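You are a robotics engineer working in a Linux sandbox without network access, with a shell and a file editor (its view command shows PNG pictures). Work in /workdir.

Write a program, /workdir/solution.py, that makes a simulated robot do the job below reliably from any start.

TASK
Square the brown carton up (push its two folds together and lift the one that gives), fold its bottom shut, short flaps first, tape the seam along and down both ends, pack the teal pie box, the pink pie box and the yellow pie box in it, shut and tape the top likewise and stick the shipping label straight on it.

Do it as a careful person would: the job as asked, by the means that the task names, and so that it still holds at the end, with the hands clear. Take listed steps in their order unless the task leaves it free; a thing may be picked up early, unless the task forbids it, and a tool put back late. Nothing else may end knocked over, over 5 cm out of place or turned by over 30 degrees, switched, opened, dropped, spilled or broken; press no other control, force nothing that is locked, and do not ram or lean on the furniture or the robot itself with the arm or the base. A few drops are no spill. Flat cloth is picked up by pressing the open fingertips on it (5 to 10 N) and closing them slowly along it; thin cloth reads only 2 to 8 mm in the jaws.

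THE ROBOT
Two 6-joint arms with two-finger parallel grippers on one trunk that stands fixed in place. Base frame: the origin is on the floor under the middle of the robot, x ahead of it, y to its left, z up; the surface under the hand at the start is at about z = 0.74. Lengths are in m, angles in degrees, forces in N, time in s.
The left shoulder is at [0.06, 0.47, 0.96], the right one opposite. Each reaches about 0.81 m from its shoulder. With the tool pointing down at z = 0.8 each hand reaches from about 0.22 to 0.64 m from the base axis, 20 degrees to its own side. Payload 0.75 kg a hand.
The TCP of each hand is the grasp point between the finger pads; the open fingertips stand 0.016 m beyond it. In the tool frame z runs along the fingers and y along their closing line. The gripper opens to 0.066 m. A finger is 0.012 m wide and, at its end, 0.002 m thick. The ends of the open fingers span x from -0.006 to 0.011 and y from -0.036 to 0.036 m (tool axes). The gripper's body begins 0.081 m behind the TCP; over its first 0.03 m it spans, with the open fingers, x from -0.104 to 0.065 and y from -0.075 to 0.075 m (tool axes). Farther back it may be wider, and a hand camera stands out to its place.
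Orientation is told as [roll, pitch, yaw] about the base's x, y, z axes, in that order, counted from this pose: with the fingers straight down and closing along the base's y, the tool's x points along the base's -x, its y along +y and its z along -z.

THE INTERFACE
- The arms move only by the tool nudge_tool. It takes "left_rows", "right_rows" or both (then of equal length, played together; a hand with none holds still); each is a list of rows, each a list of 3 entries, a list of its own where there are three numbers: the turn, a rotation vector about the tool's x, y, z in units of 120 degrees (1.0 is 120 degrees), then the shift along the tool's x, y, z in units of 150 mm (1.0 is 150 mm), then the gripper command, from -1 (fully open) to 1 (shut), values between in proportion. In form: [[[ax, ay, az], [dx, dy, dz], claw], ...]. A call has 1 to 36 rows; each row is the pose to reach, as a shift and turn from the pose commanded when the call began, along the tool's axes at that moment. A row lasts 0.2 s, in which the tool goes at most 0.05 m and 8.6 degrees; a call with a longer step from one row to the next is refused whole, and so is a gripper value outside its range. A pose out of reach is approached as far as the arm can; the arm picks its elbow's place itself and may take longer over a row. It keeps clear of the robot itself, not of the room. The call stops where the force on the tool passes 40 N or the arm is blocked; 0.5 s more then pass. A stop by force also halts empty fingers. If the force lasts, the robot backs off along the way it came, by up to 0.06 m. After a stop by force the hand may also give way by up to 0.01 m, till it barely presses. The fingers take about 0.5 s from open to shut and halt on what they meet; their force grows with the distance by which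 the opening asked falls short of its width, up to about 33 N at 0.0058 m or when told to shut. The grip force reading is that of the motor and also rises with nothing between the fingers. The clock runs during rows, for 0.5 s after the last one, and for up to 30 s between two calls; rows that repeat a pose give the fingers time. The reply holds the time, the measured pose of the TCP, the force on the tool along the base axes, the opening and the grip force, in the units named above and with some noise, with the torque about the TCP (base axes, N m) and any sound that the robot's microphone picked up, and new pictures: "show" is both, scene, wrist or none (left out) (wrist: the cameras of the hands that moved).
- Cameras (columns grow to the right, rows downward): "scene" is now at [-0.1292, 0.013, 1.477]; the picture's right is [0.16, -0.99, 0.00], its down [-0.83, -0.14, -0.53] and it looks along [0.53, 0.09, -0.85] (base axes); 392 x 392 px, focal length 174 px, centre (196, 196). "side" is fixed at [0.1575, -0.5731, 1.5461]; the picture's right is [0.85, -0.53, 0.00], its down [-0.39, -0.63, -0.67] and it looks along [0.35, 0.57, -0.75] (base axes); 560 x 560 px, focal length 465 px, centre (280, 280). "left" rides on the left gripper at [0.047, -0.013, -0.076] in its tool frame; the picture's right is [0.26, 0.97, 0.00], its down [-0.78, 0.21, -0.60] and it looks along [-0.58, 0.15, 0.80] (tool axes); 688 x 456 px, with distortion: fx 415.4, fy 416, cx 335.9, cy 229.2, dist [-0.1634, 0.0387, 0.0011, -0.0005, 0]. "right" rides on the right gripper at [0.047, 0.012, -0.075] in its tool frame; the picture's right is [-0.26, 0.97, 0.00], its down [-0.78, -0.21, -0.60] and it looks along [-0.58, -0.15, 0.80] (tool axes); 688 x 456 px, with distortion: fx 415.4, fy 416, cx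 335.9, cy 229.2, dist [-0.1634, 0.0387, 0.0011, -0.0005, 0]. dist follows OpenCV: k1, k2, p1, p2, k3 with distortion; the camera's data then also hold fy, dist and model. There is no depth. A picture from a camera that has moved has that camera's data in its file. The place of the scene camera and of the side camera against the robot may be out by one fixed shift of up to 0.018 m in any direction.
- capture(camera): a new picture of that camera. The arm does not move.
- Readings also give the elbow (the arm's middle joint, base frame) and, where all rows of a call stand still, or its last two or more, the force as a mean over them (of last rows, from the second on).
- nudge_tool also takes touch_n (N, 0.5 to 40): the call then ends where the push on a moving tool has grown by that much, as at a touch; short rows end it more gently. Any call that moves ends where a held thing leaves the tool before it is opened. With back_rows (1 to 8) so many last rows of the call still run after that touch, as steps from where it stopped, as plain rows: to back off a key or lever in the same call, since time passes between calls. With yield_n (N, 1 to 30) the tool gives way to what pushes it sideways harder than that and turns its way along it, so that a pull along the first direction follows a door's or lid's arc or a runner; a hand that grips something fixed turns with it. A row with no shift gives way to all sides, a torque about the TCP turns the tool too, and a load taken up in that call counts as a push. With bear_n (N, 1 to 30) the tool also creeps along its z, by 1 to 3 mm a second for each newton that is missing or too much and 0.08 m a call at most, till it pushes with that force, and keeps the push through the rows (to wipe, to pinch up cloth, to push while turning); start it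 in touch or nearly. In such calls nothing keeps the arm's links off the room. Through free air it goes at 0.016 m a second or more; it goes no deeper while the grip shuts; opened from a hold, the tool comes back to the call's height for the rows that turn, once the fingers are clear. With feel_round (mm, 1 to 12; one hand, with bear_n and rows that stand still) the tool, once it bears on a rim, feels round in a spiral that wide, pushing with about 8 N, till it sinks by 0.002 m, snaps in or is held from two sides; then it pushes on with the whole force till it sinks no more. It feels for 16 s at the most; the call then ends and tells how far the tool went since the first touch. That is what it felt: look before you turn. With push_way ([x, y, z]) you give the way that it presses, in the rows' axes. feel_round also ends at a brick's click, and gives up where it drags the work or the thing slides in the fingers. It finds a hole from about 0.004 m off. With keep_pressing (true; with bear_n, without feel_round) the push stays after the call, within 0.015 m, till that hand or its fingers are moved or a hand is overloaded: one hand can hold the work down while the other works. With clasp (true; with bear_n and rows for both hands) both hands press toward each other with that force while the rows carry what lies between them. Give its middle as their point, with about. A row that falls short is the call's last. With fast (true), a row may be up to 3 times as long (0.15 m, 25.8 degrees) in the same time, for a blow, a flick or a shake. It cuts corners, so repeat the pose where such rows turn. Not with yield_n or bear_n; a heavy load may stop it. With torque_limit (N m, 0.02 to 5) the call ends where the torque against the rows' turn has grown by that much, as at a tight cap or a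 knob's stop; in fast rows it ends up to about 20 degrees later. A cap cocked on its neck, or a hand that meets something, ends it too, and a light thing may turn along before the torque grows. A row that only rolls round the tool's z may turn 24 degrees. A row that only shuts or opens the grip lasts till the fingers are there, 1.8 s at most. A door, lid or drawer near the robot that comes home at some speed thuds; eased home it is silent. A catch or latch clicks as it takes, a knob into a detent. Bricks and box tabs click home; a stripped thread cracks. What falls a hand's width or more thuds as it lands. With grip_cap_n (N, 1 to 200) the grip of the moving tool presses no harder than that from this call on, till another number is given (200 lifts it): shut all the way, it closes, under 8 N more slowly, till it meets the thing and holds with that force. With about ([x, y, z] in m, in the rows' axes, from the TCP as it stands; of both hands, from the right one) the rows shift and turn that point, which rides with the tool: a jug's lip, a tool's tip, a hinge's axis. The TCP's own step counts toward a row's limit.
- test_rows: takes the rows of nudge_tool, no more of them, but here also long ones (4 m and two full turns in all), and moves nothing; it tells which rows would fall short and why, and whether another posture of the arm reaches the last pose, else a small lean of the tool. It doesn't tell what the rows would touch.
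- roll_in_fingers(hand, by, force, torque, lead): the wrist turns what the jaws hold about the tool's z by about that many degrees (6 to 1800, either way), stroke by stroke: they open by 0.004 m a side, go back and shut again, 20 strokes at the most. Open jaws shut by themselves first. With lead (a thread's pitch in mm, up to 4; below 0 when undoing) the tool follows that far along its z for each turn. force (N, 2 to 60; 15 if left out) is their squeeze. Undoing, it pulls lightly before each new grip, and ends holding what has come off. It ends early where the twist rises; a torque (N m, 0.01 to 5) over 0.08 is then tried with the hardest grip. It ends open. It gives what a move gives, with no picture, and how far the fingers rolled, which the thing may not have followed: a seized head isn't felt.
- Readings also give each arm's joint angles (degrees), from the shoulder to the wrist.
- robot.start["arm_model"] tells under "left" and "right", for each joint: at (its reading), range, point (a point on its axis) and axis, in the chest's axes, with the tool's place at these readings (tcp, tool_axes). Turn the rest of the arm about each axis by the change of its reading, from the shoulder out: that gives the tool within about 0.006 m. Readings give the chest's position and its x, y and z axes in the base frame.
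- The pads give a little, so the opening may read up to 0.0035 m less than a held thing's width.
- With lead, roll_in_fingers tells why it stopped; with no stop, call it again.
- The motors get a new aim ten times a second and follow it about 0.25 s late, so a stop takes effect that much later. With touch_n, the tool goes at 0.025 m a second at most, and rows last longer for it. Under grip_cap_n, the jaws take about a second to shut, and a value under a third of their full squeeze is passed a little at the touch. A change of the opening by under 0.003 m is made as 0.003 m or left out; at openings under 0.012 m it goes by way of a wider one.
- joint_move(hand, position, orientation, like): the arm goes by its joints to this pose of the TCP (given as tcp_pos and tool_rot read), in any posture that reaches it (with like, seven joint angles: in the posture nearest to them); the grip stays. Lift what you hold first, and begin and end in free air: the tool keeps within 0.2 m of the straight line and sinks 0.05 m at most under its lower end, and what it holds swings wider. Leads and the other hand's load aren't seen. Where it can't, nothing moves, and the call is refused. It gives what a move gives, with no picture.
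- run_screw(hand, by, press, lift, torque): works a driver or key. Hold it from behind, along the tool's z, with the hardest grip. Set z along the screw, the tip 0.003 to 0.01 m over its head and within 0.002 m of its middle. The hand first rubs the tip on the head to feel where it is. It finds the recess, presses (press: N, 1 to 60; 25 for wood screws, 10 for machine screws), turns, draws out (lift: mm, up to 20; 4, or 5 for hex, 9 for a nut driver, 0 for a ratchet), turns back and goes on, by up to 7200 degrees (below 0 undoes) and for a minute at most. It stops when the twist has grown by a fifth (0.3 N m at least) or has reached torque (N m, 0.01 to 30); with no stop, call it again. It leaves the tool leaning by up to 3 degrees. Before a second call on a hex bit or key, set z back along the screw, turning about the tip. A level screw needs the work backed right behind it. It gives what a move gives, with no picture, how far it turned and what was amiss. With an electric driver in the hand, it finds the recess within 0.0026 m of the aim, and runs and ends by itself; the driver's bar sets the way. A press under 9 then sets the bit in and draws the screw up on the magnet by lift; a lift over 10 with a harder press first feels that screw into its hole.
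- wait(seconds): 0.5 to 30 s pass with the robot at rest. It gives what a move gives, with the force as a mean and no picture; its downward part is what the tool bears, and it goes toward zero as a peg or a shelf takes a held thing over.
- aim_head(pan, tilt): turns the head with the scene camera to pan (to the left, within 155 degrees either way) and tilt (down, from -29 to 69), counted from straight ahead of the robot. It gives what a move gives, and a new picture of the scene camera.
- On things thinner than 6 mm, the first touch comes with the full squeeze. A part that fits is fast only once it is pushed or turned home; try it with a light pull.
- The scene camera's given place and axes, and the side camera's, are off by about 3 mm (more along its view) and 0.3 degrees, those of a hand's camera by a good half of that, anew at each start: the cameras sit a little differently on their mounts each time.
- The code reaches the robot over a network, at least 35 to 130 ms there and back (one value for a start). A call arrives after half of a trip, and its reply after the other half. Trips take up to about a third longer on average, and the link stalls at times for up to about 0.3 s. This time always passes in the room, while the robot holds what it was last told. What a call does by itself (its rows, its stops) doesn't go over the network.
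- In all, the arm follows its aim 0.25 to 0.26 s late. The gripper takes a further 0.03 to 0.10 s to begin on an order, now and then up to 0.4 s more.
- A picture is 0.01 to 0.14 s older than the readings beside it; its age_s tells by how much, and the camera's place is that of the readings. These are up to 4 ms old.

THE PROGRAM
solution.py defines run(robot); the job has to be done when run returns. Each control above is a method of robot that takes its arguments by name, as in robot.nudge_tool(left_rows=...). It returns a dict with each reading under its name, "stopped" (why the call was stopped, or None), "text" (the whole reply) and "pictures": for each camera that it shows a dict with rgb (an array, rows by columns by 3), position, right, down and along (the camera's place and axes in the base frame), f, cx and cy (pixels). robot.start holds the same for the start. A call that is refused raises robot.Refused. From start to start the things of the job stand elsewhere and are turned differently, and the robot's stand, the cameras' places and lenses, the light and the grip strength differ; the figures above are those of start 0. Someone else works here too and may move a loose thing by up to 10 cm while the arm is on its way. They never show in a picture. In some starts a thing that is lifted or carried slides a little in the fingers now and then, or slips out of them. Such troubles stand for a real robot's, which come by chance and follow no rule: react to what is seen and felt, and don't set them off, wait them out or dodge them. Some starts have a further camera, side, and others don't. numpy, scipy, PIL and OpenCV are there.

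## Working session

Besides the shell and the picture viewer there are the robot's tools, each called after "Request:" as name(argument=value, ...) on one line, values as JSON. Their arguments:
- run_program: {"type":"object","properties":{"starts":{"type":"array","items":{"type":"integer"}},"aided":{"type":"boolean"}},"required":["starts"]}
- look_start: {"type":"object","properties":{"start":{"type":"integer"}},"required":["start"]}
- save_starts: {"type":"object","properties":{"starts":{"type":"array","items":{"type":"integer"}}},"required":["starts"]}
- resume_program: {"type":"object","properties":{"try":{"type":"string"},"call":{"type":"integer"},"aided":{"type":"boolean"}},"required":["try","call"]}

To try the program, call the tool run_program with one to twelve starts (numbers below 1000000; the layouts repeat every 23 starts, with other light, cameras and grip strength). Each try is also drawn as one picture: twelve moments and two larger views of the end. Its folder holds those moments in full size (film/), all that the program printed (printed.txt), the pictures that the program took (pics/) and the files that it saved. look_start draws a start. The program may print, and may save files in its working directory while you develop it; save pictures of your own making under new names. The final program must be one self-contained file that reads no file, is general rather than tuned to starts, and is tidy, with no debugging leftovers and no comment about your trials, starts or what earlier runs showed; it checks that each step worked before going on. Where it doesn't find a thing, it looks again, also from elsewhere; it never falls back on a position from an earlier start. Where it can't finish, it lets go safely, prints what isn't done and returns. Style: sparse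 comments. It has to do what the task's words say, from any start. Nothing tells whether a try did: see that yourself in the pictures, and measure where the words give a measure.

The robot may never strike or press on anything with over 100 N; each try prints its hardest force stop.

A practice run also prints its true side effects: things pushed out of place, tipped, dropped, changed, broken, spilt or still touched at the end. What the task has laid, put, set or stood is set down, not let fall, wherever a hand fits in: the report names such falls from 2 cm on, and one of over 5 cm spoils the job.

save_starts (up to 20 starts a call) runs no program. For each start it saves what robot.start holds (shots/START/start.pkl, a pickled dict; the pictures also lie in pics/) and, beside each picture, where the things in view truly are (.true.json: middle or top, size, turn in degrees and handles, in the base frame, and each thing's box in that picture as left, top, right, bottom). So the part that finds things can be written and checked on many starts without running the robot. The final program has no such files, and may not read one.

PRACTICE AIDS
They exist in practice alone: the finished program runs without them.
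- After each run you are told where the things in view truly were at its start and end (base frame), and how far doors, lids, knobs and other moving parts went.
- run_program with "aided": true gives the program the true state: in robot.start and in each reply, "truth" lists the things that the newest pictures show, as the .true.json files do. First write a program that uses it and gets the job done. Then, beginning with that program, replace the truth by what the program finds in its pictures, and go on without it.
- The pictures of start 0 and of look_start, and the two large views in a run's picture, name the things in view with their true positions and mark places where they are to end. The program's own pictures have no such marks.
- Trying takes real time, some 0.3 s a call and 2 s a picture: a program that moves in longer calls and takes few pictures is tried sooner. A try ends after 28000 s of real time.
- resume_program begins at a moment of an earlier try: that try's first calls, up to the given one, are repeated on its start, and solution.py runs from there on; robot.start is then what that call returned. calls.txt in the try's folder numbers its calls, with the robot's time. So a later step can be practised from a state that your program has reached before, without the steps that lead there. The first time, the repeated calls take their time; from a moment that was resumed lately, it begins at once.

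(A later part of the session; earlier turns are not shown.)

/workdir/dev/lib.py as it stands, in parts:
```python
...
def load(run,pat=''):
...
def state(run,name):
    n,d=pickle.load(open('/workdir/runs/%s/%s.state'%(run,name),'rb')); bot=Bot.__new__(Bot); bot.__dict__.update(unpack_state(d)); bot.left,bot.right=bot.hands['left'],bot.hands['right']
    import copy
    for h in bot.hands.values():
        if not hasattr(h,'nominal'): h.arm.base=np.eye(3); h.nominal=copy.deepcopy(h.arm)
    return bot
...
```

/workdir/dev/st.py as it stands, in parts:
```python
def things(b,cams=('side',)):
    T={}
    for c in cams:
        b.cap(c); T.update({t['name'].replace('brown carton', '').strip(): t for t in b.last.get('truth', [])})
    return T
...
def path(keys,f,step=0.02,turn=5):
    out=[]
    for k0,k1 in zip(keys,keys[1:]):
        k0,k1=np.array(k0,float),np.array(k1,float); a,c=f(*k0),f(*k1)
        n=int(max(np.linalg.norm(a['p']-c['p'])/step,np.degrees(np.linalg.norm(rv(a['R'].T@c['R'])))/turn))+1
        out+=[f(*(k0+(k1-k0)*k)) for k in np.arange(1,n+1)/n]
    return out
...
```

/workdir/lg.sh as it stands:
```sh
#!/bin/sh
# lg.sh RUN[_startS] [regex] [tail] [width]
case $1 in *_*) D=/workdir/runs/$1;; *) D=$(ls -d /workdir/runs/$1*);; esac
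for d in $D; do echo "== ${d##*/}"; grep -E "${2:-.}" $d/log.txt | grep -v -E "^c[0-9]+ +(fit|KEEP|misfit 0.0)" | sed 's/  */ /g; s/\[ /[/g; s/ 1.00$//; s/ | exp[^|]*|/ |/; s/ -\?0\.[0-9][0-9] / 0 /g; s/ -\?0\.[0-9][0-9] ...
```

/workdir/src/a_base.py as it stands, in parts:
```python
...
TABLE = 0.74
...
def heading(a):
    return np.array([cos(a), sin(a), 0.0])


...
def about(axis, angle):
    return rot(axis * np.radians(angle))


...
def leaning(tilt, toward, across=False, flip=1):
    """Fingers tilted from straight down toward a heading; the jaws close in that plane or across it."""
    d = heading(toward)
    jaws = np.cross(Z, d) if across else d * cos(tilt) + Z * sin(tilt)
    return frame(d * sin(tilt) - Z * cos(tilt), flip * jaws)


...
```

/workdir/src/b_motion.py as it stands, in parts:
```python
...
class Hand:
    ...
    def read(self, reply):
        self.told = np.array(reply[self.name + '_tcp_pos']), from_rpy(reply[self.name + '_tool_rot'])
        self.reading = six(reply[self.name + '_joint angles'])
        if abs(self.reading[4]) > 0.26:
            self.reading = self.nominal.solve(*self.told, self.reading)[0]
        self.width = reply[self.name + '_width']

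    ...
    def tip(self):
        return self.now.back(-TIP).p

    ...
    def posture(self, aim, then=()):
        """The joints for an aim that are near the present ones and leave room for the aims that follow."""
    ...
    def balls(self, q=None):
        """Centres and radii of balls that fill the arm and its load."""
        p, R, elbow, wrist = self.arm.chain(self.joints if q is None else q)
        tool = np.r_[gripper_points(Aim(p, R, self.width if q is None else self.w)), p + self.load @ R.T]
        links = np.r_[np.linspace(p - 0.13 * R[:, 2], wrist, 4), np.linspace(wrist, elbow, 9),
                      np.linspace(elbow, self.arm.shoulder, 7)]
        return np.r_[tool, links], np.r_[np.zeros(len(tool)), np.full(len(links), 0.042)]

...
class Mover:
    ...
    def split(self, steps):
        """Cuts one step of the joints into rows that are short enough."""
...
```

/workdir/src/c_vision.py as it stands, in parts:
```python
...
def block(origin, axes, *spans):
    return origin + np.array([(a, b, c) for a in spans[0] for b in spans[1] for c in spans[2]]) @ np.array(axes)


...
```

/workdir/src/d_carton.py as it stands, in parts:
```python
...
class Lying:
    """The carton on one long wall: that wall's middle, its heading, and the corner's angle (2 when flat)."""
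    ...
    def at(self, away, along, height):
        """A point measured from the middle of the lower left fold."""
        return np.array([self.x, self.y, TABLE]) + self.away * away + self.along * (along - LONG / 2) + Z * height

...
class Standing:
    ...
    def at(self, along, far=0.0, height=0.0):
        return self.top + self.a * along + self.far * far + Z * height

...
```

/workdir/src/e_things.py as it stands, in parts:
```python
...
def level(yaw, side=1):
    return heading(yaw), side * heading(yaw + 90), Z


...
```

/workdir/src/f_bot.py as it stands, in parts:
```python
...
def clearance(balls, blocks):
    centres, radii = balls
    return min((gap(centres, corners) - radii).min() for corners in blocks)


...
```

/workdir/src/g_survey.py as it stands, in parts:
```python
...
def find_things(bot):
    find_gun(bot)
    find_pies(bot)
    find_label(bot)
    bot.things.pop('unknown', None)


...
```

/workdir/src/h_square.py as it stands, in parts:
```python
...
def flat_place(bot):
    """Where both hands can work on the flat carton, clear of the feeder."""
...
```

View /tmp/m.png

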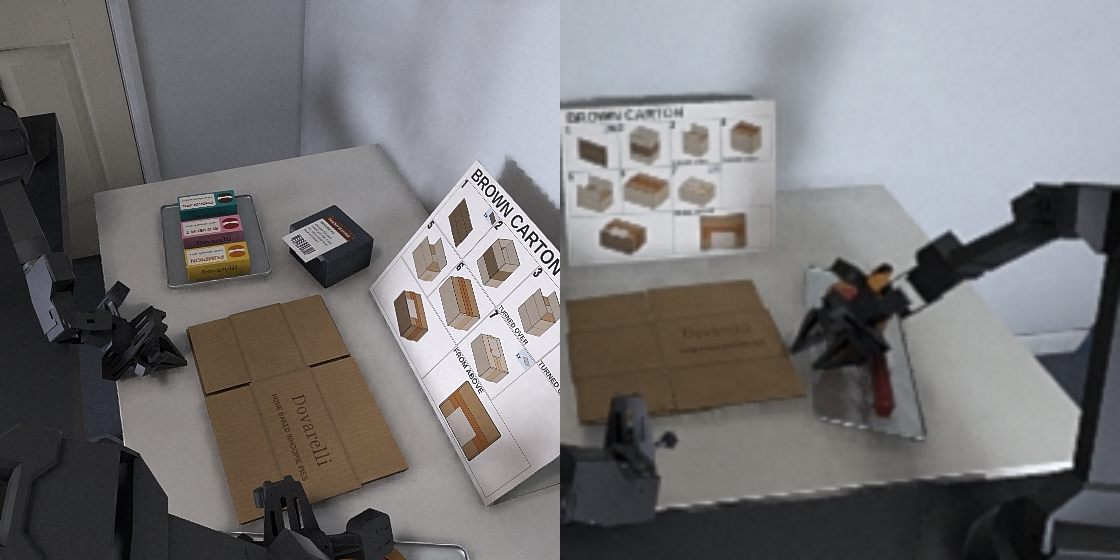

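```bash
cd /workdir && sed -n 62,98p src/h_square.py; python3 - <<'EOF'
import sys,json,glob; sys.path.insert(0,'/workdir/dev')
exec(open('/workdir/dev/lib.py').read())
LAY=pickle.load(open('/workdir/dev/layouts.pkl','rb')); print(LAY[4])
done={}
for d in sorted(glob.glob('/workdir/runs/0[78]*')):
    s=int(d.split('start')[1])%23
    if s in done or not os.path.exists(d+'/find_things.state'): continue
    for f in sorted(glob.glob(d+'/pics/*.true.json'))[:24]:
        T=json.load(open(f)); T={t['name']:t for t in (T if isinstance(T,list) else T['things'])}
        if 'tool tray' in T and 'red tape gun' in T:
            t,g=T['tool tray'],T['red tape gun']; done[s]=1; o=np.array(g['centre'])+about(Z,g['yaw'])@[.1425,-.05,0]
            b=state(os.path.basename(d),'find_things'); fp=flat_place(b); P=Lying(*fp,2).at(-.065,.38,0)
            print(s,((np.array(t['centre'])-o)@about(Z,g['yaw'])*1e3)[:2].round(),round(t['yaw']+90-g['yaw']),fp[:2].round(3),'clear',round(1e3*((P-t['centre'])@heading(t['yaw']+180)-t['size'][0]/2)),t['size'] if s==4 else ''); break
EOF
```

```text
    """Where both hands can work on the flat carton, clear of the feeder."""
    for y in np.arange(-0.075, -0.12, -0.01):
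        place = np.array([max(0.486, bot.edge + 0.152), y, -90])
        if clearance((np.concatenate(FLAT.shape(place)), 0), bot.things['feeder']) > 0.005:
            break
    return place


def drag_flat(bot):
    """Slides the flat carton into place under the fingertips."""
    goal = flat_place(bot)

    def finger(hand, along, lean, *place):
        spot = Lying(*place, 2).at(0, along, np.interp(along, (0, SHORT), (0.008, 0.013)))
        return tip(spot, leaning(lean, bearing(spot - hand.arm.shoulder), True), 0, -2.5 * Z)

    for _ in range(4):
        start = np.array(bot.carton.values[:3])
        if near_to(bot.carton, goal, (0.008, 0.012, 4)):
            return
        leans = [lean for lean in range(10, 50, 4)
                 if all(bot.left.reaches(finger(bot.left, 0.03, lean, *place).up(0.02), 0.2) for place in (start, goal))]
        if leans:
            spots, end = {'left': (bot.left, 0.03, leans[0]), 'right': (bot.right, 0.27, 15 if start[0] > 0.44 else 2)}, goal
        else:
            spots, end = {'right': (bot.right, 0.18, 25 if start[0] > 0.44 else 10)}, np.r_[goal[:2], start[2]]

        def fingers(*place):
            return tuple(finger(*spot, *place) for spot in spots.values())

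        aims = dict(zip(spots, fingers(*start)))
        for name, aim in aims.items():
            bot.travel(name, aim.pushing().up(0.05 + SHORT * sin(bot.carton.corner)).back(0.02))
        still_there(bot)
        bot.go(**{name: aim.pushing().up(0.015) for name, aim in aims.items()})
        offsets = bot.touch(**aims)
        paths = zip(*sweep_of(fingers, [start, end], 0.008))
{'edge': np.float64(0.22600000000000006), 'pies': {'teal': array([  0.441,   0.106, 175.   ]), 'pink': array([  0.447,   0.185, 175.   ]), 'yellow': array([  0.441,   0.106, 175.   ])}, 'gun': array([  0.5769,  -0.6065, -19.4981]), 'feeder': array([ 0.6497,  0.067 , 18.    ])}
```

```bash
cd /workdir && python3 - <<'EOF'
exec(open('/workdir/dev/lib.py').read())
done={}
for d in sorted(glob.glob('/workdir/runs/0[78]*'))[::-1]:
    s=int(d.split('start')[1])%23
    if s in done or not os.path.exists(d+'/find_things.state'): continue
    for f in sorted(glob.glob(d+'/v/*find_things*.pkl')):
        T=pickle.load(open(f,'rb'))['truth']
        if 'tool tray' in T and 'red tape gun' in T:
            t,g=T['tool tray'][0],T['red tape gun'][0]; o=np.array(g['centre'])+about(Z,g['yaw'])@[.1425,-.05,0]
            b=state(os.path.basename(d),'find_things'); fp=flat_place(b); P=Lying(*fp,2).at(-.065,.38,0)
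            done[s]='%d %s %d y%.0f e%.0f cl%d f%s'%(s,((np.array(t['centre'])-o)@about(Z,g['yaw'])*1e3)[:2].astype(int),round(t['yaw']+90-g['yaw']),fp[1]*1e3,b.edge*1e3,round(1e3*((P-t['centre'])@heading(t['yaw']+180)-min(t['size'][:2])/2)),(b.label[:2]*1e3).astype(int)); break
print(t['size']); print(' | '.join(done[k] for k in sorted(done)))
EOF
```

```text
[0.16, 0.34, 0.011]
0 [-141   49] 0 y-75 e274 cl98 f[573 239] | 1 [-141   49] 0 y-75 e274 cl85 f[611 165] | 2 [-141   49] 0 y-75 e322 cl85 f[611 118] | 3 [-142   49] 0 y-75 e274 cl44 f[593 108] | 4 [-142   49] 0 y-115 e230 cl9 f[569  51] | 5 [-141   49] 0 y-75 e282 cl27 f[601 126] | 6 [-142   50] 0 y-75 e330 cl54 f[608 199] | 7 [-142   49] 0 y-75 e278 cl38 f[732 196] | 8 [-141   49] 0 y-75 e226 cl30 f[539 156] | 9 [-142   50] 0 y-75 e274 cl29 f[615 188] | 10 [-141   48] 0 y-75 e226 cl113 f[553 131] | 11 [-141   49] 0 y-75 e278 cl134 f[553 120] | 12 [-142   49] 0 y-75 e274 cl69 f[597  98] | 13 [-141   49] 0 y-75 e334 cl57 f[611 126] | 14 [-141   49] 0 y-75 e226 cl91 f[573  94] | 15 [-141   50] 0 y-75 e226 cl135 f[499 176] | 16 [-142   49] 0 y-75 e222 cl87 f[546 135] | 17 [-142   49] 0 y-105 e282 cl8 f[560  68] | 18 [-141   50] 0 y-75 e278 cl69 f[606 110] | 19 [-141   49] 0 y-75 e282 cl95 f[608 108] | 20 [-141   50] 0 y-75 e278 cl38 f[562 162] | 21 [-141   49] 0 y-75 e282 cl36 f[563 166] | 22 [-141   49] 0 y-75 e274 cl38 f[558 163]
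```

```bash
cd /workdir && python3 - <<'EOF'
exec(open('/workdir/dev/lib.py').read())
for run in ('088_start27','077_start17'):
  b=state(run,'find_things'); g=b.gun; tray=[block(np.r_[g[:2],TABLE],level(g[2]),(-.312,.028),(-.031,.129),(0,.011))]; print(run,g,b.label)
  for dy in (0,-.006):
    flat=Lying(*(flat_place(b)+[0,dy,0]),2)
    for along,lean in ((.38,45),(.372,45),(.372,35)):
        o=[]
        for away in (-.085,-.065,-.045,-.025):
            B=b.right.balls(b.right.posture(tip(flat.at(away, along, 0.0015), flat.axes @ leaning(lean, 90), 0.06, y=-0.03)))
            o.append('%3.0f/%3.0f'%(clearance(B,tray)*1e3,clearance(B,b.things['gun'])*1e3))
        print(dy,along,lean,*o)
EOF
./lg.sh 088_start30 'label|TROUBLE|FIT l' 40 150 | grep -v "look\|KEEP" | tail -14; sed -n 1,45p src/l_label.py;  awk '$1>=638 && $1<=646' runs/088_start30/moves.txt | cut -c1-185
```

```text
088_start27 [  0.5817  -0.594  -19.1361] [ 0.5694  0.051  18.0768]
0 0.38 45  -4/ -8  -4/ -7  -3/-15   0/-28
0 0.372 45  -4/ -7  -2/ -2   0/-12   0/-28
0 0.372 35  -4/  6  -2/  9   5/ -7   6/-12
-0.006 0.38 45  -4/ -9  -4/ -7  -4/-17  -2/-28
-0.006 0.372 45  -4/ -7  -4/ -7  -1/-14   0/-28
-0.006 0.372 35  -4/  1  -4/  7  -1/ -9   6/-13
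077_start17 [  0.6067  -0.6    -20.8752] [ 0.5606  0.0689 -0.7004]
0 0.38 45  -4/ -9  -4/ -7  -4/ -2   0/ -6
0 0.372 45  -4/ -7  -3/ -2   0/  2   0/ -3
0 0.372 35  -4/  5  -2/ 12   5/ 17   6/  3
-0.006 0.38 45  -4/ -9  -4/ -7  -4/ -7  -2/ -8
-0.006 0.372 45  -4/ -7  -4/ -7  -2/ -1   0/ -5
-0.006 0.372 35  -4/  1  -4/  7  -1/ 13   6/  1
c384 FIT l [0.4104 0.1331 -3.76 ] sd [0.0008 0.0008 0.264 ] m1.00 n 33 0.0s
c413 FIT l [0.4151 0.213 -3.8382] sd [0.0009 0.0008 0.2566] m1.00 n 33 0.0s
c452 FIT l [0.4165 0.2941 -6.1894] sd [0.001 0.0009 0.2775] m0.59 n 19 0.0s
c637 find label None m0.02 | err None
c639 find label 732 196 19 m0.63 | err 138 20 -1
c644 TROUBLE stick_label a move was stopped: row 5 (left hand): the force on the tool passed its limit at 40 N (the readings [2414, 2349]
c662 find label None m0.02 | err None
c664 find label 733 197 17 m0.61 | err 139 21 -3
c669 TROUBLE stick_label a hand met something on its way [2414, 2350]
c686 find label None m0.02 | err None
c688 find label None m0.52 | err None
c690 find label 592 175 20 m0.88 | err -2 -0 -0.18
c730 find label 364 -57 -27 m1.00 | err None
c758 find label 363 -56 -27 m1.00 | err None
# ---------------------------------------------------------------- the label

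LABEL_OFF = 0.035


def label_hold(spot, yaw, skew, droop, w=0.0):
    """The jaws over and under the label's free end; skew turns the hand aside from the label's length."""
    return tip(spot, about(Z, yaw) @ about(Y, droop) @ leaning(70, skew, flip=-1), w)


def take_label(bot):
    """Lifts the label off its feeder by its free end; returns the skew of the hold."""
    find_label(bot)
    hand, yaw = bot.left, bot.label[2]

    def taking(skew, into, height=0.0, w=0.0):
        return label_hold(np.r_[bot.label[:2], LABEL_LEVEL + height] + heading(yaw) * into, yaw, skew, 0, w)

    def merit(skew):
        postures = [hand.posture(taking(skew, into)) for into in (-0.04, 0.014)]
        free = min(clearance(hand.balls(q), bot.carton.parts()) for q in postures)
        return min(hand.arm.room(postures[1]).min(), 0.12) + 10 * min(free, 0.015)

    skew = max((0, -8, 8, -16, -24), key=merit)
    at = partial(taking, skew)
    bot.travel('left', at(-0.04, 0.06, 0.03), [at(0), label_hold(bot.carton.top, bot.carton.yaw + 180, skew, 8)])
    bot.go(left=at(-0.03, 0, 0.03))
    bot.go(step=0.01, left=at(0.014, 0, 0.03))
    bot.settle('left')
    bot.grip('left', 0, 3, grip_cap_n=200)
    bot.follow(left=sweep_of(at, [(0.014, 0), (0.016, 0.015), (0.014, 0.04), (0.005, 0.08), (-0.05, 0.15)], 0.008))
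    return skew


def press_label(bot, along, far, force=4):
    """Lifts two fingertips and presses them on the label; wiping would drag the carton."""
    def fingers(height, down=0.0):
        return tip(bot.carton.at(along, far, height), leaning(35, bot.carton.yaw, True), 0.04, -down * Z)

    if bot.right.F.any():
        bot.go(right=bot.right.aim.pushing().up(0.018))
    else:
        bot.travel('right', fingers(0.05))
    bot.go(right=fingers(0.018))
    bot.touch(right=fingers(0.004, force))
638 [1030, 1089, 447] l [0.439, 0.2116, 1.0063] F[7.5, -5.6, 2.8] w0.0660 q36,8,93,-4,60,7
640 [2347, 1089, 443] l [0.5823, 0.0947, 0.9605] F[-7.6, 3.6, 3.1] w0.0660 q34,30,84,36,10,24
642 [2347, 1089, 447] l [0.674, 0.1785, 0.8845] F[-7.0, 4.5, 3.1] w0.0300 q32,47,78,64,-28,38
643 [2348] l [0.688, 0.1697, 0.8653] F[-19.8, 8.8, 27.6] w0.0300 q32,52,73,55,-30,44
644 [2349] l [0.7186, 0.1606, 0.8675] F[13.3, -6.2, -1.6] w0.0300 q31,58,62,59,-25,38
```

```bash
cd /workdir && wc -l src/*.py && cat src/h_square.py
```

```text
   203 src/a_base.py
   277 src/b_motion.py
   310 src/c_vision.py
    89 src/d_carton.py
    90 src/e_things.py
   126 src/f_bot.py
   211 src/g_survey.py
   241 src/h_square.py
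   231 src/i_fold.py
   315 src/j_tape.py
   228 src/k_pack.py
   103 src/l_label.py
    51 src/m_main.py
  2475 total
# ---------------------------------------------------------------- holding the carton by a flap

def flap_pinch(carton, side, angle=None, along=0.0, lean=0, flip=-1, F=ZERO):
    """The jaws round a long flap of the standing carton: side is 1 for the far one and -1 for the near one."""
    if angle is None:
        angle = carton.flaps[FAR if side > 0 else NEAR]
    edge, normal = flap_axes(carton.far * side, angle)
    hinge = carton.at(along - side * SHORT / 2 * cos(carton.corner), side * SHORT / 2 * sin(carton.corner))
    R = frame(-edge * cos(lean) - carton.a * sin(lean), flip * side * normal)
    return Aim(hinge + edge * 0.055 + normal * BOARD / 2, R, 0, F)


def hinge_pinch(x, y, z, yaw, turn):
    """The jaws round a flap whose hinge has its middle at (x, y, z); the flap is level at turn 0 and upright at 90."""
    a = heading(yaw)
    inward = about(a, turn) @ heading(yaw - 90)
    return Aim(np.array([x, y, z]) - inward * 0.056, frame(inward * cos(16) + a * sin(16), np.cross(a, inward)), 0)


def upper_hinge(lying):
    middle = lying.centre - lying.away * HEIGHT / 2 + Z * (SHORT * sin(lying.corner) + BOARD) / 2
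    return (*middle, lying.yaw + 180, 0)


def pinch(bot, name, aim, then=(), check=True):
    ready = aim.pushing().opened(0.04)
    bot.travel(name, ready.back(0.06).up(0.03), [aim, *then])
    if check:
        still_there(bot)
    bot.go(**{name: ready.back(0.056)})
    bot.go(step=0.015, **{name: ready})
    bot.settle(name)
    bot.grip(name, 0, 3, grip_cap_n=200)
    need(0.001 < bot.hands[name].width < 0.006, 'the fingers missed the flap')


def let_go(bot, name):
    hand = bot.hands[name]
    bot.go(hold=1, **{name: hand.aim.pushing().opened(0.025)})
    bot.go(**{name: hand.aim.back(0.06)})


def slide(bot, goal, grasp=partial(flap_pinch, side=-1), via=()):
    """Drags the carton to the goal (x, y, yaw); grasp(carton) is the right hand's aim."""
    carton = bot.carton
    path = sweep_of(lambda *place: grasp(carton.like(*place)), [carton.values[:3], *via, goal], 0.012, 4)
    pinch(bot, 'right', grasp(carton), path)
    bot.follow(right=path)
    bot.settle('right', within=0.002, limit=0.03)
    bot.carton = carton.like(*goal)
    let_go(bot, 'right')
    look(bot, *HANDS)


def near_to(carton, goal, within):
    return (abs(np.subtract(carton.values[:3], goal)) < within).all()


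# ---------------------------------------------------------------- squaring up

def flat_place(bot):
    """Where both hands can work on the flat carton, clear of the feeder."""
    for y in np.arange(-0.075, -0.12, -0.01):
        place = np.array([max(0.486, bot.edge + 0.152), y, -90])
        if clearance((np.concatenate(FLAT.shape(place)), 0), bot.things['feeder']) > 0.005:
            break
    return place


def drag_flat(bot):
    """Slides the flat carton into place under the fingertips."""
    goal = flat_place(bot)

    def finger(hand, along, lean, *place):
        spot = Lying(*place, 2).at(0, along, np.interp(along, (0, SHORT), (0.008, 0.013)))
        return tip(spot, leaning(lean, bearing(spot - hand.arm.shoulder), True), 0, -2.5 * Z)

    for _ in range(4):
        start = np.array(bot.carton.values[:3])
        if near_to(bot.carton, goal, (0.008, 0.012, 4)):
            return
        leans = [lean for lean in range(10, 50, 4)
                 if all(bot.left.reaches(finger(bot.left, 0.03, lean, *place).up(0.02), 0.2) for place in (start, goal))]
        if leans:
            spots, end = {'left': (bot.left, 0.03, leans[0]), 'right': (bot.right, 0.27, 15 if start[0] > 0.44 else 2)}, goal
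        else:
            spots, end = {'right': (bot.right, 0.18, 25 if start[0] > 0.44 else 10)}, np.r_[goal[:2], start[2]]

        def fingers(*place):
            return tuple(finger(*spot, *place) for spot in spots.values())

        aims = dict(zip(spots, fingers(*start)))
        for name, aim in aims.items():
            bot.travel(name, aim.pushing().up(0.05 + SHORT * sin(bot.carton.corner)).back(0.02))
        still_there(bot)
        bot.go(**{name: aim.pushing().up(0.015) for name, aim in aims.items()})
        offsets = bot.touch(**aims)
        paths = zip(*sweep_of(fingers, [start, end], 0.008))
        bot.follow(**{name: [aim.moved(offset) for aim in path] for name, offset, path in zip(spots, offsets, paths)})
        bot.settle(*spots, within=0.003, limit=0.04)
        bot.carton = Lying(*end, 2)
        bot.withdraw(0.05, **{name: 0.015 * Z for name in spots})
        look(bot, *HANDS)
    raise Trouble('the flat carton could not be slid into place')


def lift_fold(bot):
    """Holds the lower layer by the strip that sticks out from under the upper one, and lifts the right fold."""
    flat = bot.carton

    def holder(away, height, F=ZERO):
        return tip(flat.at(away, min(0.112, flat.y + 0.19), height + 0.0015), flat.axes @ leaning(48, -5, flip=-1), 0, F)

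    def beside(away, along, height, F=ZERO):
        return tip(flat.at(away, along, height + 0.0015), flat.axes @ leaning(45, 90), 0.06, F, y=-0.03)

    def off_gun(away):
        return min(0.012, clearance(bot.right.balls(bot.right.posture(beside(away, 0.38, 0))), bot.things['gun']))

    lifter = partial(beside, max((-0.065, -0.045, -0.025, -0.085), key=off_gun))

    def arc(angle):
        radius = np.interp(angle, (0, 30), (0.139, 0.13))
        return lifter(LONG + radius * cos(angle) + BOARD * sin(angle), radius * sin(angle) + BOARD * (1 - cos(angle)))

    def holding():
        return 0.0015 < bot.left.tip[2] - TABLE - 0.0015 - left[2] < 0.0062

    bot.travel('left', holder(-0.138, 0.07).back(0.03))
    bot.travel('right', lifter(0.38, 0.06).back(0.03))
    still_there(bot)
    bot.go(left=holder(-0.138, 0.02), right=lifter(0.38, 0.02))
    left, right = bot.touch(left=holder(-0.138, 0, -3 * Z), right=lifter(0.38, 0, -3 * Z))
    bot.go(step=0.005, hold=1, left=holder(-0.136, 0.0062).moved(left), right=lifter(0.38, 0, -1.5 * Z).moved(right))
    for away in (-0.13, -0.124, -0.118):
        bot.settle('left', within=0.001, tries=2)
        bot.go(step=0.002, hold=1, left=holder(away, 0.0062).moved(left))
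    bot.go(step=0.002, hold=1, left=holder(-0.118, 0.003, flat.away - 8 * Z).moved(left))
    need(holding(), 'the fingers missed the lower layer')
    bot.go(step=0.004, hold=1, right=lifter(0.348, 0, -1.5 * Z).moved(right))
    for angles in ((1, 15), (15, 40), (40, 127), (127, 50)):
        bot.follow(right=[aim.moved(right) for aim in sweep_of(arc, [(angle,) for angle in angles], 0.012)])
        need(holding(), 'the lower layer slipped away')
    bot.carton = flat.like(*flat.values[:3], 56)
    bot.go(left=bot.left.aim.pushing())
    bot.go(hold=2, left=bot.left.aim.up(0.005).opened(0.012))
    bot.withdraw(left=0.004 * Z - 0.026 * flat.away, right=0.05 * flat.along)
    look(bot, *HANDS)
    need(bot.carton.corner >= 45, 'the carton did not open')


def left_fold(carton, corner, along=0.0, lean=45):
    """The open fingers low on the left wall."""
    spot = carton.at(-0.016, 0.014 * cos(corner) / sin(corner) - 0.004 + along, 0.017)
    return tip(spot, carton.axes @ leaning(lean, -90, True), 0.06, x=-0.004)


def right_fold(carton, corner, down=0.0, push=0.0):
    """The fingers astride the upper right fold; they open with it, so that they don't wedge."""
    half = min(0.033, 0.041 * sin(corner / 2) + BOARD * cos(corner / 2))
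    depth = (half * cos(corner / 2) - BOARD) / sin(corner / 2)
    R = carton.axes @ leaning(90 - corner / 2, 90)
    fold = carton.at(0, LONG + SHORT * cos(corner), BOARD + SHORT * sin(corner))
    return tip(fold + R[:, 2] * depth, R, min(0.066, 2 * half + 0.005), push * R[:, 2] - down * Z)


def push_folds(bot):
    """Pushes the two folds together, then bends the creases on until the carton stays square."""
    carton = bot.carton
    shift = max(0, carton.at(0, 0, 0)[1] + 0.05)
    start = left_fold(carton, carton.corner, -0.016, 25 if shift > 0.03 else 45)
    bot.travel('left', start.up(0.09))
    still_there(bot)
    bot.go(step=0.02, left=start)
    bot.go(step=0.012, turn=3, hold=1, left=left_fold(carton, carton.corner, shift))
    bot.carton = carton.like(*carton.at(0, LONG / 2 + shift, 0)[:2])
    look(bot, 'right')
    carton = bot.carton
    need(carton.corner > 38, 'the carton sank back')
    start = right_fold(carton, carton.corner)
    bot.travel('right', start.back(0.06).up(0.02).opened(0.066))
    bot.go(right=start.back(0.04).opened(0.066))
    bot.go(step=0.01, right=start.opened(0.066), left=left_fold(carton, carton.corner))
    bot.go(hold=1, right=start)
    corners = np.linspace(min(carton.corner, 85), 92, 12)
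    bot.follow(left=[left_fold(carton, corner) for corner in corners],
               right=[right_fold(carton, corner, push=1.5) for corner in corners])
    bot.go(right=right_fold(carton, 92, 4))
    bot.withdraw(0.03, left=0.03 * Z - 0.04 * carton.along)
    bot.go(left=bot.left.aim.moved(0.1 * Z - 0.12 * carton.along - 0.08 * carton.away))
    bot.follow(right=[right_fold(carton, corner, np.interp(corner, (92, 130), (4, 1.5))) for corner in np.linspace(92, 142, 12)]
               + [right_fold(carton, corner, np.interp(corner, (92, 130), (0, 1))) for corner in np.linspace(142, 88, 12)])
    bot.carton = carton.like(*carton.values[:3], 76)
    bot.withdraw(0.03, right=0.04 * Z + 0.04 * carton.along)
    look(bot, *HANDS)
    need(bot.carton.corner >= 68, 'the carton did not stay square')


def square_up(bot):
    if isinstance(bot.carton, Standing):
        return
    if bot.carton.corner < 45:
        drag_flat(bot)
        lift_fold(bot)
    if bot.carton.corner < 68:
        if not near_to(bot.carton, flat_place(bot) - [0, 0.035, 0], (0.02, 0.06, 8)):
            slide(bot, flat_place(bot), lambda lying: hinge_pinch(*upper_hinge(lying)))
        push_folds(bot)


def upturned(bot):
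    return max(0.405, bot.edge + 0.095), -0.125, 90


def turn_over(bot):
    """Takes the carton by a bottom flap and stands it on its top flaps."""
    if isinstance(bot.carton, Standing):
        return
    lying = bot.carton
    standing = Standing(*upturned(bot), lying.corner, 0, 0, 0, 0, inverted=True)
    start, end, yaw = np.array(upper_hinge(lying)[:3]), standing.at(0, (SHORT + BOARD) / 2), lying.yaw + 180
    keys = [(*start, yaw, 0), (*start + 0.02 * Z, yaw, 0)]
    for turn in range(15, 91, 15):
        x, y, _ = start + (end - start) * (turn / 90) ** 2
        keys.append((x, y, TABLE + 0.017 + 0.156 * cos(turn) + 0.177 * sin(turn), yaw + (90 - yaw) * turn / 90, turn))
    path = sweep_of(hinge_pinch, keys)
    landing = sweep_of(hinge_pinch, [keys[-1], (*end + 0.01 * Z, 90, 92), (*end, 90, 90)], 0.005)
    bot.travel('left', AWAY['left'])
    pinch(bot, 'right', hinge_pinch(*keys[0]), path)
    bot.right.carry(0.8)
    try:
        bot.follow(right=path)
        bot.carton = standing
        bot.follow(right=landing)
    finally:
        bot.right.carry()
    let_go(bot, 'right')
    look(bot, *HANDS, also=[lying])
    need(isinstance(bot.carton, Standing), 'the carton did not stand up')
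```

```bash
cd /workdir && cat src/g_survey.py
```

```text
# ---------------------------------------------------------------- survey and calibration

HEAD_AIMS = (-6, 38), (-12, 50), (4, 46)
CALIBRATION_VIEWS = {
    'left': [(-50, 20, 10, 0.36), (-40, 20, 30, 0.33), (-50, 20, -80, 0.27), (-30, 20, -100, 0.31), (10, 20, 40, 0.3),
             (40, 20, 0, 0.35), (70, 20, 100, 0.35)],
    'right': [(80, 20, 0, 0.41), (100, -40, -10, 0.27), (10, -15, -90, 0.27), (-20, 20, -10, 0.34), (-70, 20, -30, 0.36),
              (-100, -50, -80, 0.34), (-30, -5, 100, 0.26)]}


def find_flat(view):
    return find(view, FLAT, (0.5, -0.15), 0.33)


def survey(bot):
    """Finds the table's edge and the flat carton with the scene camera."""
    for name in HANDS:
        bot.travel(name, AWAY[name])
    for pan, tilt in HEAD_AIMS:
        bot.call('aim_head', pan=pan, tilt=tilt)
        view = bot.snap('scene')
        bot.white['scene'] = table_white([view])
        view.balance(bot.white['scene'])
        bot.edge = table_edge(view)
        place = find_flat(view)
        if place is not None:
            bot.carton = Lying(*place, 2)
            return view
    raise Trouble('the flat carton was not found')


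def calibration_views(bot, hand):
    views = []
    for how in CALIBRATION_VIEWS[hand.name]:
        aim = hand.viewing(bot.carton.at(0, 0.18, 0) + Y * (0.08 if hand is bot.left else -0.02), *how)
        inward = unit((hand.arm.shoulder - aim.p) * [1, 1, 0])
        for slid in (aim.moved(inward * by) for by in np.arange(0, 0.13, 0.02)):
            if hand.reaches(slid, 0.15) and bot.room(hand, hand.posture(slid)) > 0.03:
                bot.travel(hand.name, slid)
                bot.grip(hand.name, hand.w, 1)
                views.append(bot.snap(hand.name))
                break
    bot.travel(hand.name, AWAY[hand.name])
    bot.white[hand.name] = table_white(views)
    for view in views:
        view.balance(bot.white[hand.name])
    return views


def solve_calibration(bot, views):
    """Fits the joints' offsets and the mounts of arms and cameras so that all views agree on the flat carton."""
    def shape(values):
        bot.head = values[3:9]
        for hand, own in zip(bot.hands.values(), values[9:].reshape(2, 14)):
            hand.q = hand.q + own[:6] - hand.offset
            hand.offset, hand.mount, hand.arm.base = own[:6], own[6:12], rot((*own[12:], 0))
        for view in views:
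            bot.place(view)
        return FLAT.shape(values[:3])

    def mount(shift, turn):
        return np.r_[[shift] * 3, np.radians([turn] * 3)]

    arm = np.r_[np.radians([0.7, 0.4, 0.4, 2, 2, 2]), mount(0.002, 0.15), np.radians([0.3, 0.3])]
    found = fit(shape, np.r_[bot.carton.values[:3], np.zeros(34)], np.r_[0.02, 0.02, 3, mount(0.012, 0.3), arm, arm],
                views, BROWN, (0.045, 0.025, 0.012, 0.006, 0.003, 0.002), 0.0003)
    shape(found.values)
    return found


def calibrate(bot):
    before = survey(bot)
    views = [view for hand in bot.hands.values() for view in calibration_views(bot, hand)]
    after = bot.view('scene')
    place = find_flat(after)
    need(place is not None and abs((place - bot.carton.values[:3]) / [0.003, 0.003, 1]).max() < 1, 'the carton was moved')
    found = solve_calibration(bot, [before, after] + views)
    need(found.match > 0.7, 'the cameras do not agree on the carton')
    bot.carton, bot.edge, bot.before = Lying(*found.values[:3], 2), table_edge(after), after


def seek(bot, name, kind, spots, tilt=-20, reach=0.26, short=0.0):
    """Looks for a thing with a hand's camera, at one spot after the other or somewhat short of it."""
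    for x, y in spots:
        bot.face(name, np.array([x - short, y, TABLE + 0.03]), 0.42, tilt=tilt)
        place = find(bot.view(name), kind, (x, y), reach, bot.carton.parts())
        if place is not None:
            return place
    raise Trouble('the %s was not found' % kind.name)


def find_gun(bot):
    bot.gun = seek(bot, 'right', GUN, [(0.5, -0.52), (0.5, -0.62), (0.55, -0.42), (0.42, -0.45)], short=0.08)
    bot.things['gun'] = gun_blocks(bot.gun)


def find_label(bot):
    bot.label = seek(bot, 'left', LABEL, [(0.66, 0.13), (0.62, 0.24), (0.62, 0.02)], 20, 0.2)
    bot.things['feeder'] = feeder_blocks(bot.label)


def note_pies(bot, spot, reach):
    """Notes the unpacked pie boxes that the left camera shows round a spot, and returns their colours."""
    view, seen = bot.view('left'), set()
    for colour in PIES:
        place = None if colour in bot.packed else find(view, PIES[colour], spot, reach, bot.carton.parts())
        if place is not None:
            bot.pies[colour], bot.things[colour] = place, pie_parts(place)
            seen.add(colour)
    return seen


def find_pies(bot):
    wanted = set(PIES) - set(bot.packed)
    for spot in ((0.44, 0.2), (0.42, 0.29), (0.42, 0.08), (0.52, 0.2), (0.34, 0.2), (0.45, -0.1)):
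        bot.face('left', np.r_[spot, PIE_LEVEL], 0.42)
        wanted -= note_pies(bot, spot, 0.24)
        if not wanted:
            return
    raise Trouble('the %s pie box was not found' % min(wanted))


def find_things(bot):
    find_gun(bot)
    find_pies(bot)
    find_label(bot)
    bot.things.pop('unknown', None)


# ---------------------------------------------------------------- looking at the carton

def refit(views, guess):
    """The carton that the views show near the guess, and a score up to 1."""
    found = fit(lambda values: guess.like(*values).parts(), guess.values, guess.spread, views, BROWN, wobble=0.003)
    carton = guess.like(*found.values)
    parts = carton.parts()
    whole = [view for view in views if view.depth(np.concatenate(parts)).min() > 0.02]
    return found.match - 2 * np.mean([misfit(view, parts, BROWN) for view in whole]), carton


def flap_scores(view, flaps, others):
    """How well each of the flaps fills the carton's silhouette, and how clearly its rim shows."""
    votes = evidence(view, BROWN) * (view.hidden == 0) * ~grown(view.silhouette(others + view.clutter), 0.002 * view.scale)
    shade, scores = np.log(view.light), []
    for flap in flaps:
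        rim = np.linspace(flap[2:4].mean(0), flap[6:].mean(0), 30)
        pixels = view.pixel(rim)
        across = unit(pixels[-1] - pixels[0])[::-1] * [1, -1] * view.blur / 2
        contrast = np.ptp(sample(shade, np.array([pixels - across, pixels, pixels + across])), axis=0)
        shown = view.inside(pixels) & (sample(view.hidden, pixels[None])[0] < 0.3) & ~view.screened(rim, others)
        filled = votes[view.silhouette([flap]) > 0].sum() / view.scale ** 2
        scores.append(np.mean((np.minimum(contrast / 0.3, 1) - 0.4) * shown) + filled / 0.004)
    return np.array(scores)


def scan_flaps(views, carton, expected):
    """Turns one flap after the other to where the views show it."""
    flaps = list(carton.flaps)
    for i in (FAR, NEAR, LEFT, RIGHT):
        if i in (LEFT, RIGHT) and max(flaps[FAR], flaps[NEAR]) > 25:
            flaps[i] = 89
            continue
        angles = np.arange(0 if carton.inverted or i in (LEFT, RIGHT) else -60, 91, 2)
        choices = [carton.with_flaps(*flaps[:i], angle, *flaps[i + 1:]).parts() for angle in angles]
        turned = [parts.pop(3 * i + 1) for parts in choices]
        scores = sum(flap_scores(view, turned, choices[0]) for view in views)
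        flaps[i] = angles[np.argmax(scores - 0.5 * np.tanh(abs(angles - expected[i]) / 30))]
    return carton.with_flaps(*flaps)


def recognise(views, guess):
    score, carton = refit(views, guess)
    for _ in range(2):
        if isinstance(carton, Standing) and score > 0:
            other = scan_flaps(views, carton, guess.flaps)
            if abs(np.subtract(other.flaps, carton.flaps)).max() < 4:
                return score, other
            score, carton = refit(views, other)
    return score, carton


def look(bot, *names, also=()):
    """Measures the carton with the scene camera and those of the named hands, which move off it for that."""
    for name in sorted(names, key=lambda name: norm(bot.hands[name].tip - bot.carton.centre)):
        bot.face(name, bot.carton.centre, 0.42, -21 if name == 'left' else 32, 5)
    views = [bot.view(name) for name in ('scene', *names)]
    results = [recognise(views, bot.carton)]
    if results[0][0] < 0.6:
        votes = evidence(views[0], BROWN)
        for guess in [bot.carton, *bot.carton.variants(), *also]:
            places = [(guess.x, guess.y, guess.yaw + by) for by in range(-45, 46, 9)]
            place = search(views[0], votes, lambda values: guess.like(*values).parts(), places, 0.15, 0.008)[1]
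            results.append(recognise(views, guess.like(*place)))
    score, carton = max(results, key=lambda result: result[0])
    need(score > 0.3, 'the carton was not recognised')
    bot.carton, bot.before = carton, views[0]
    return views


def shifted(before, after, parts):
    """How much better the carton's earlier picture fits somewhere else than where it was."""
    pattern, votes = (evidence(view, BROWN) * (view.hidden == 0) for view in (before, after))
    pattern *= grown(before.silhouette(parts), 4)
    scores = cv2.matchTemplate(np.pad(votes, 30), pattern, cv2.TM_CCORR)
    return (scores.max() - scores[30, 30]) / abs(pattern).sum()


def still_there(bot):
    need(shifted(bot.before, bot.view('scene'), bot.carton.parts()) < 0.02, 'the carton has been moved')
```

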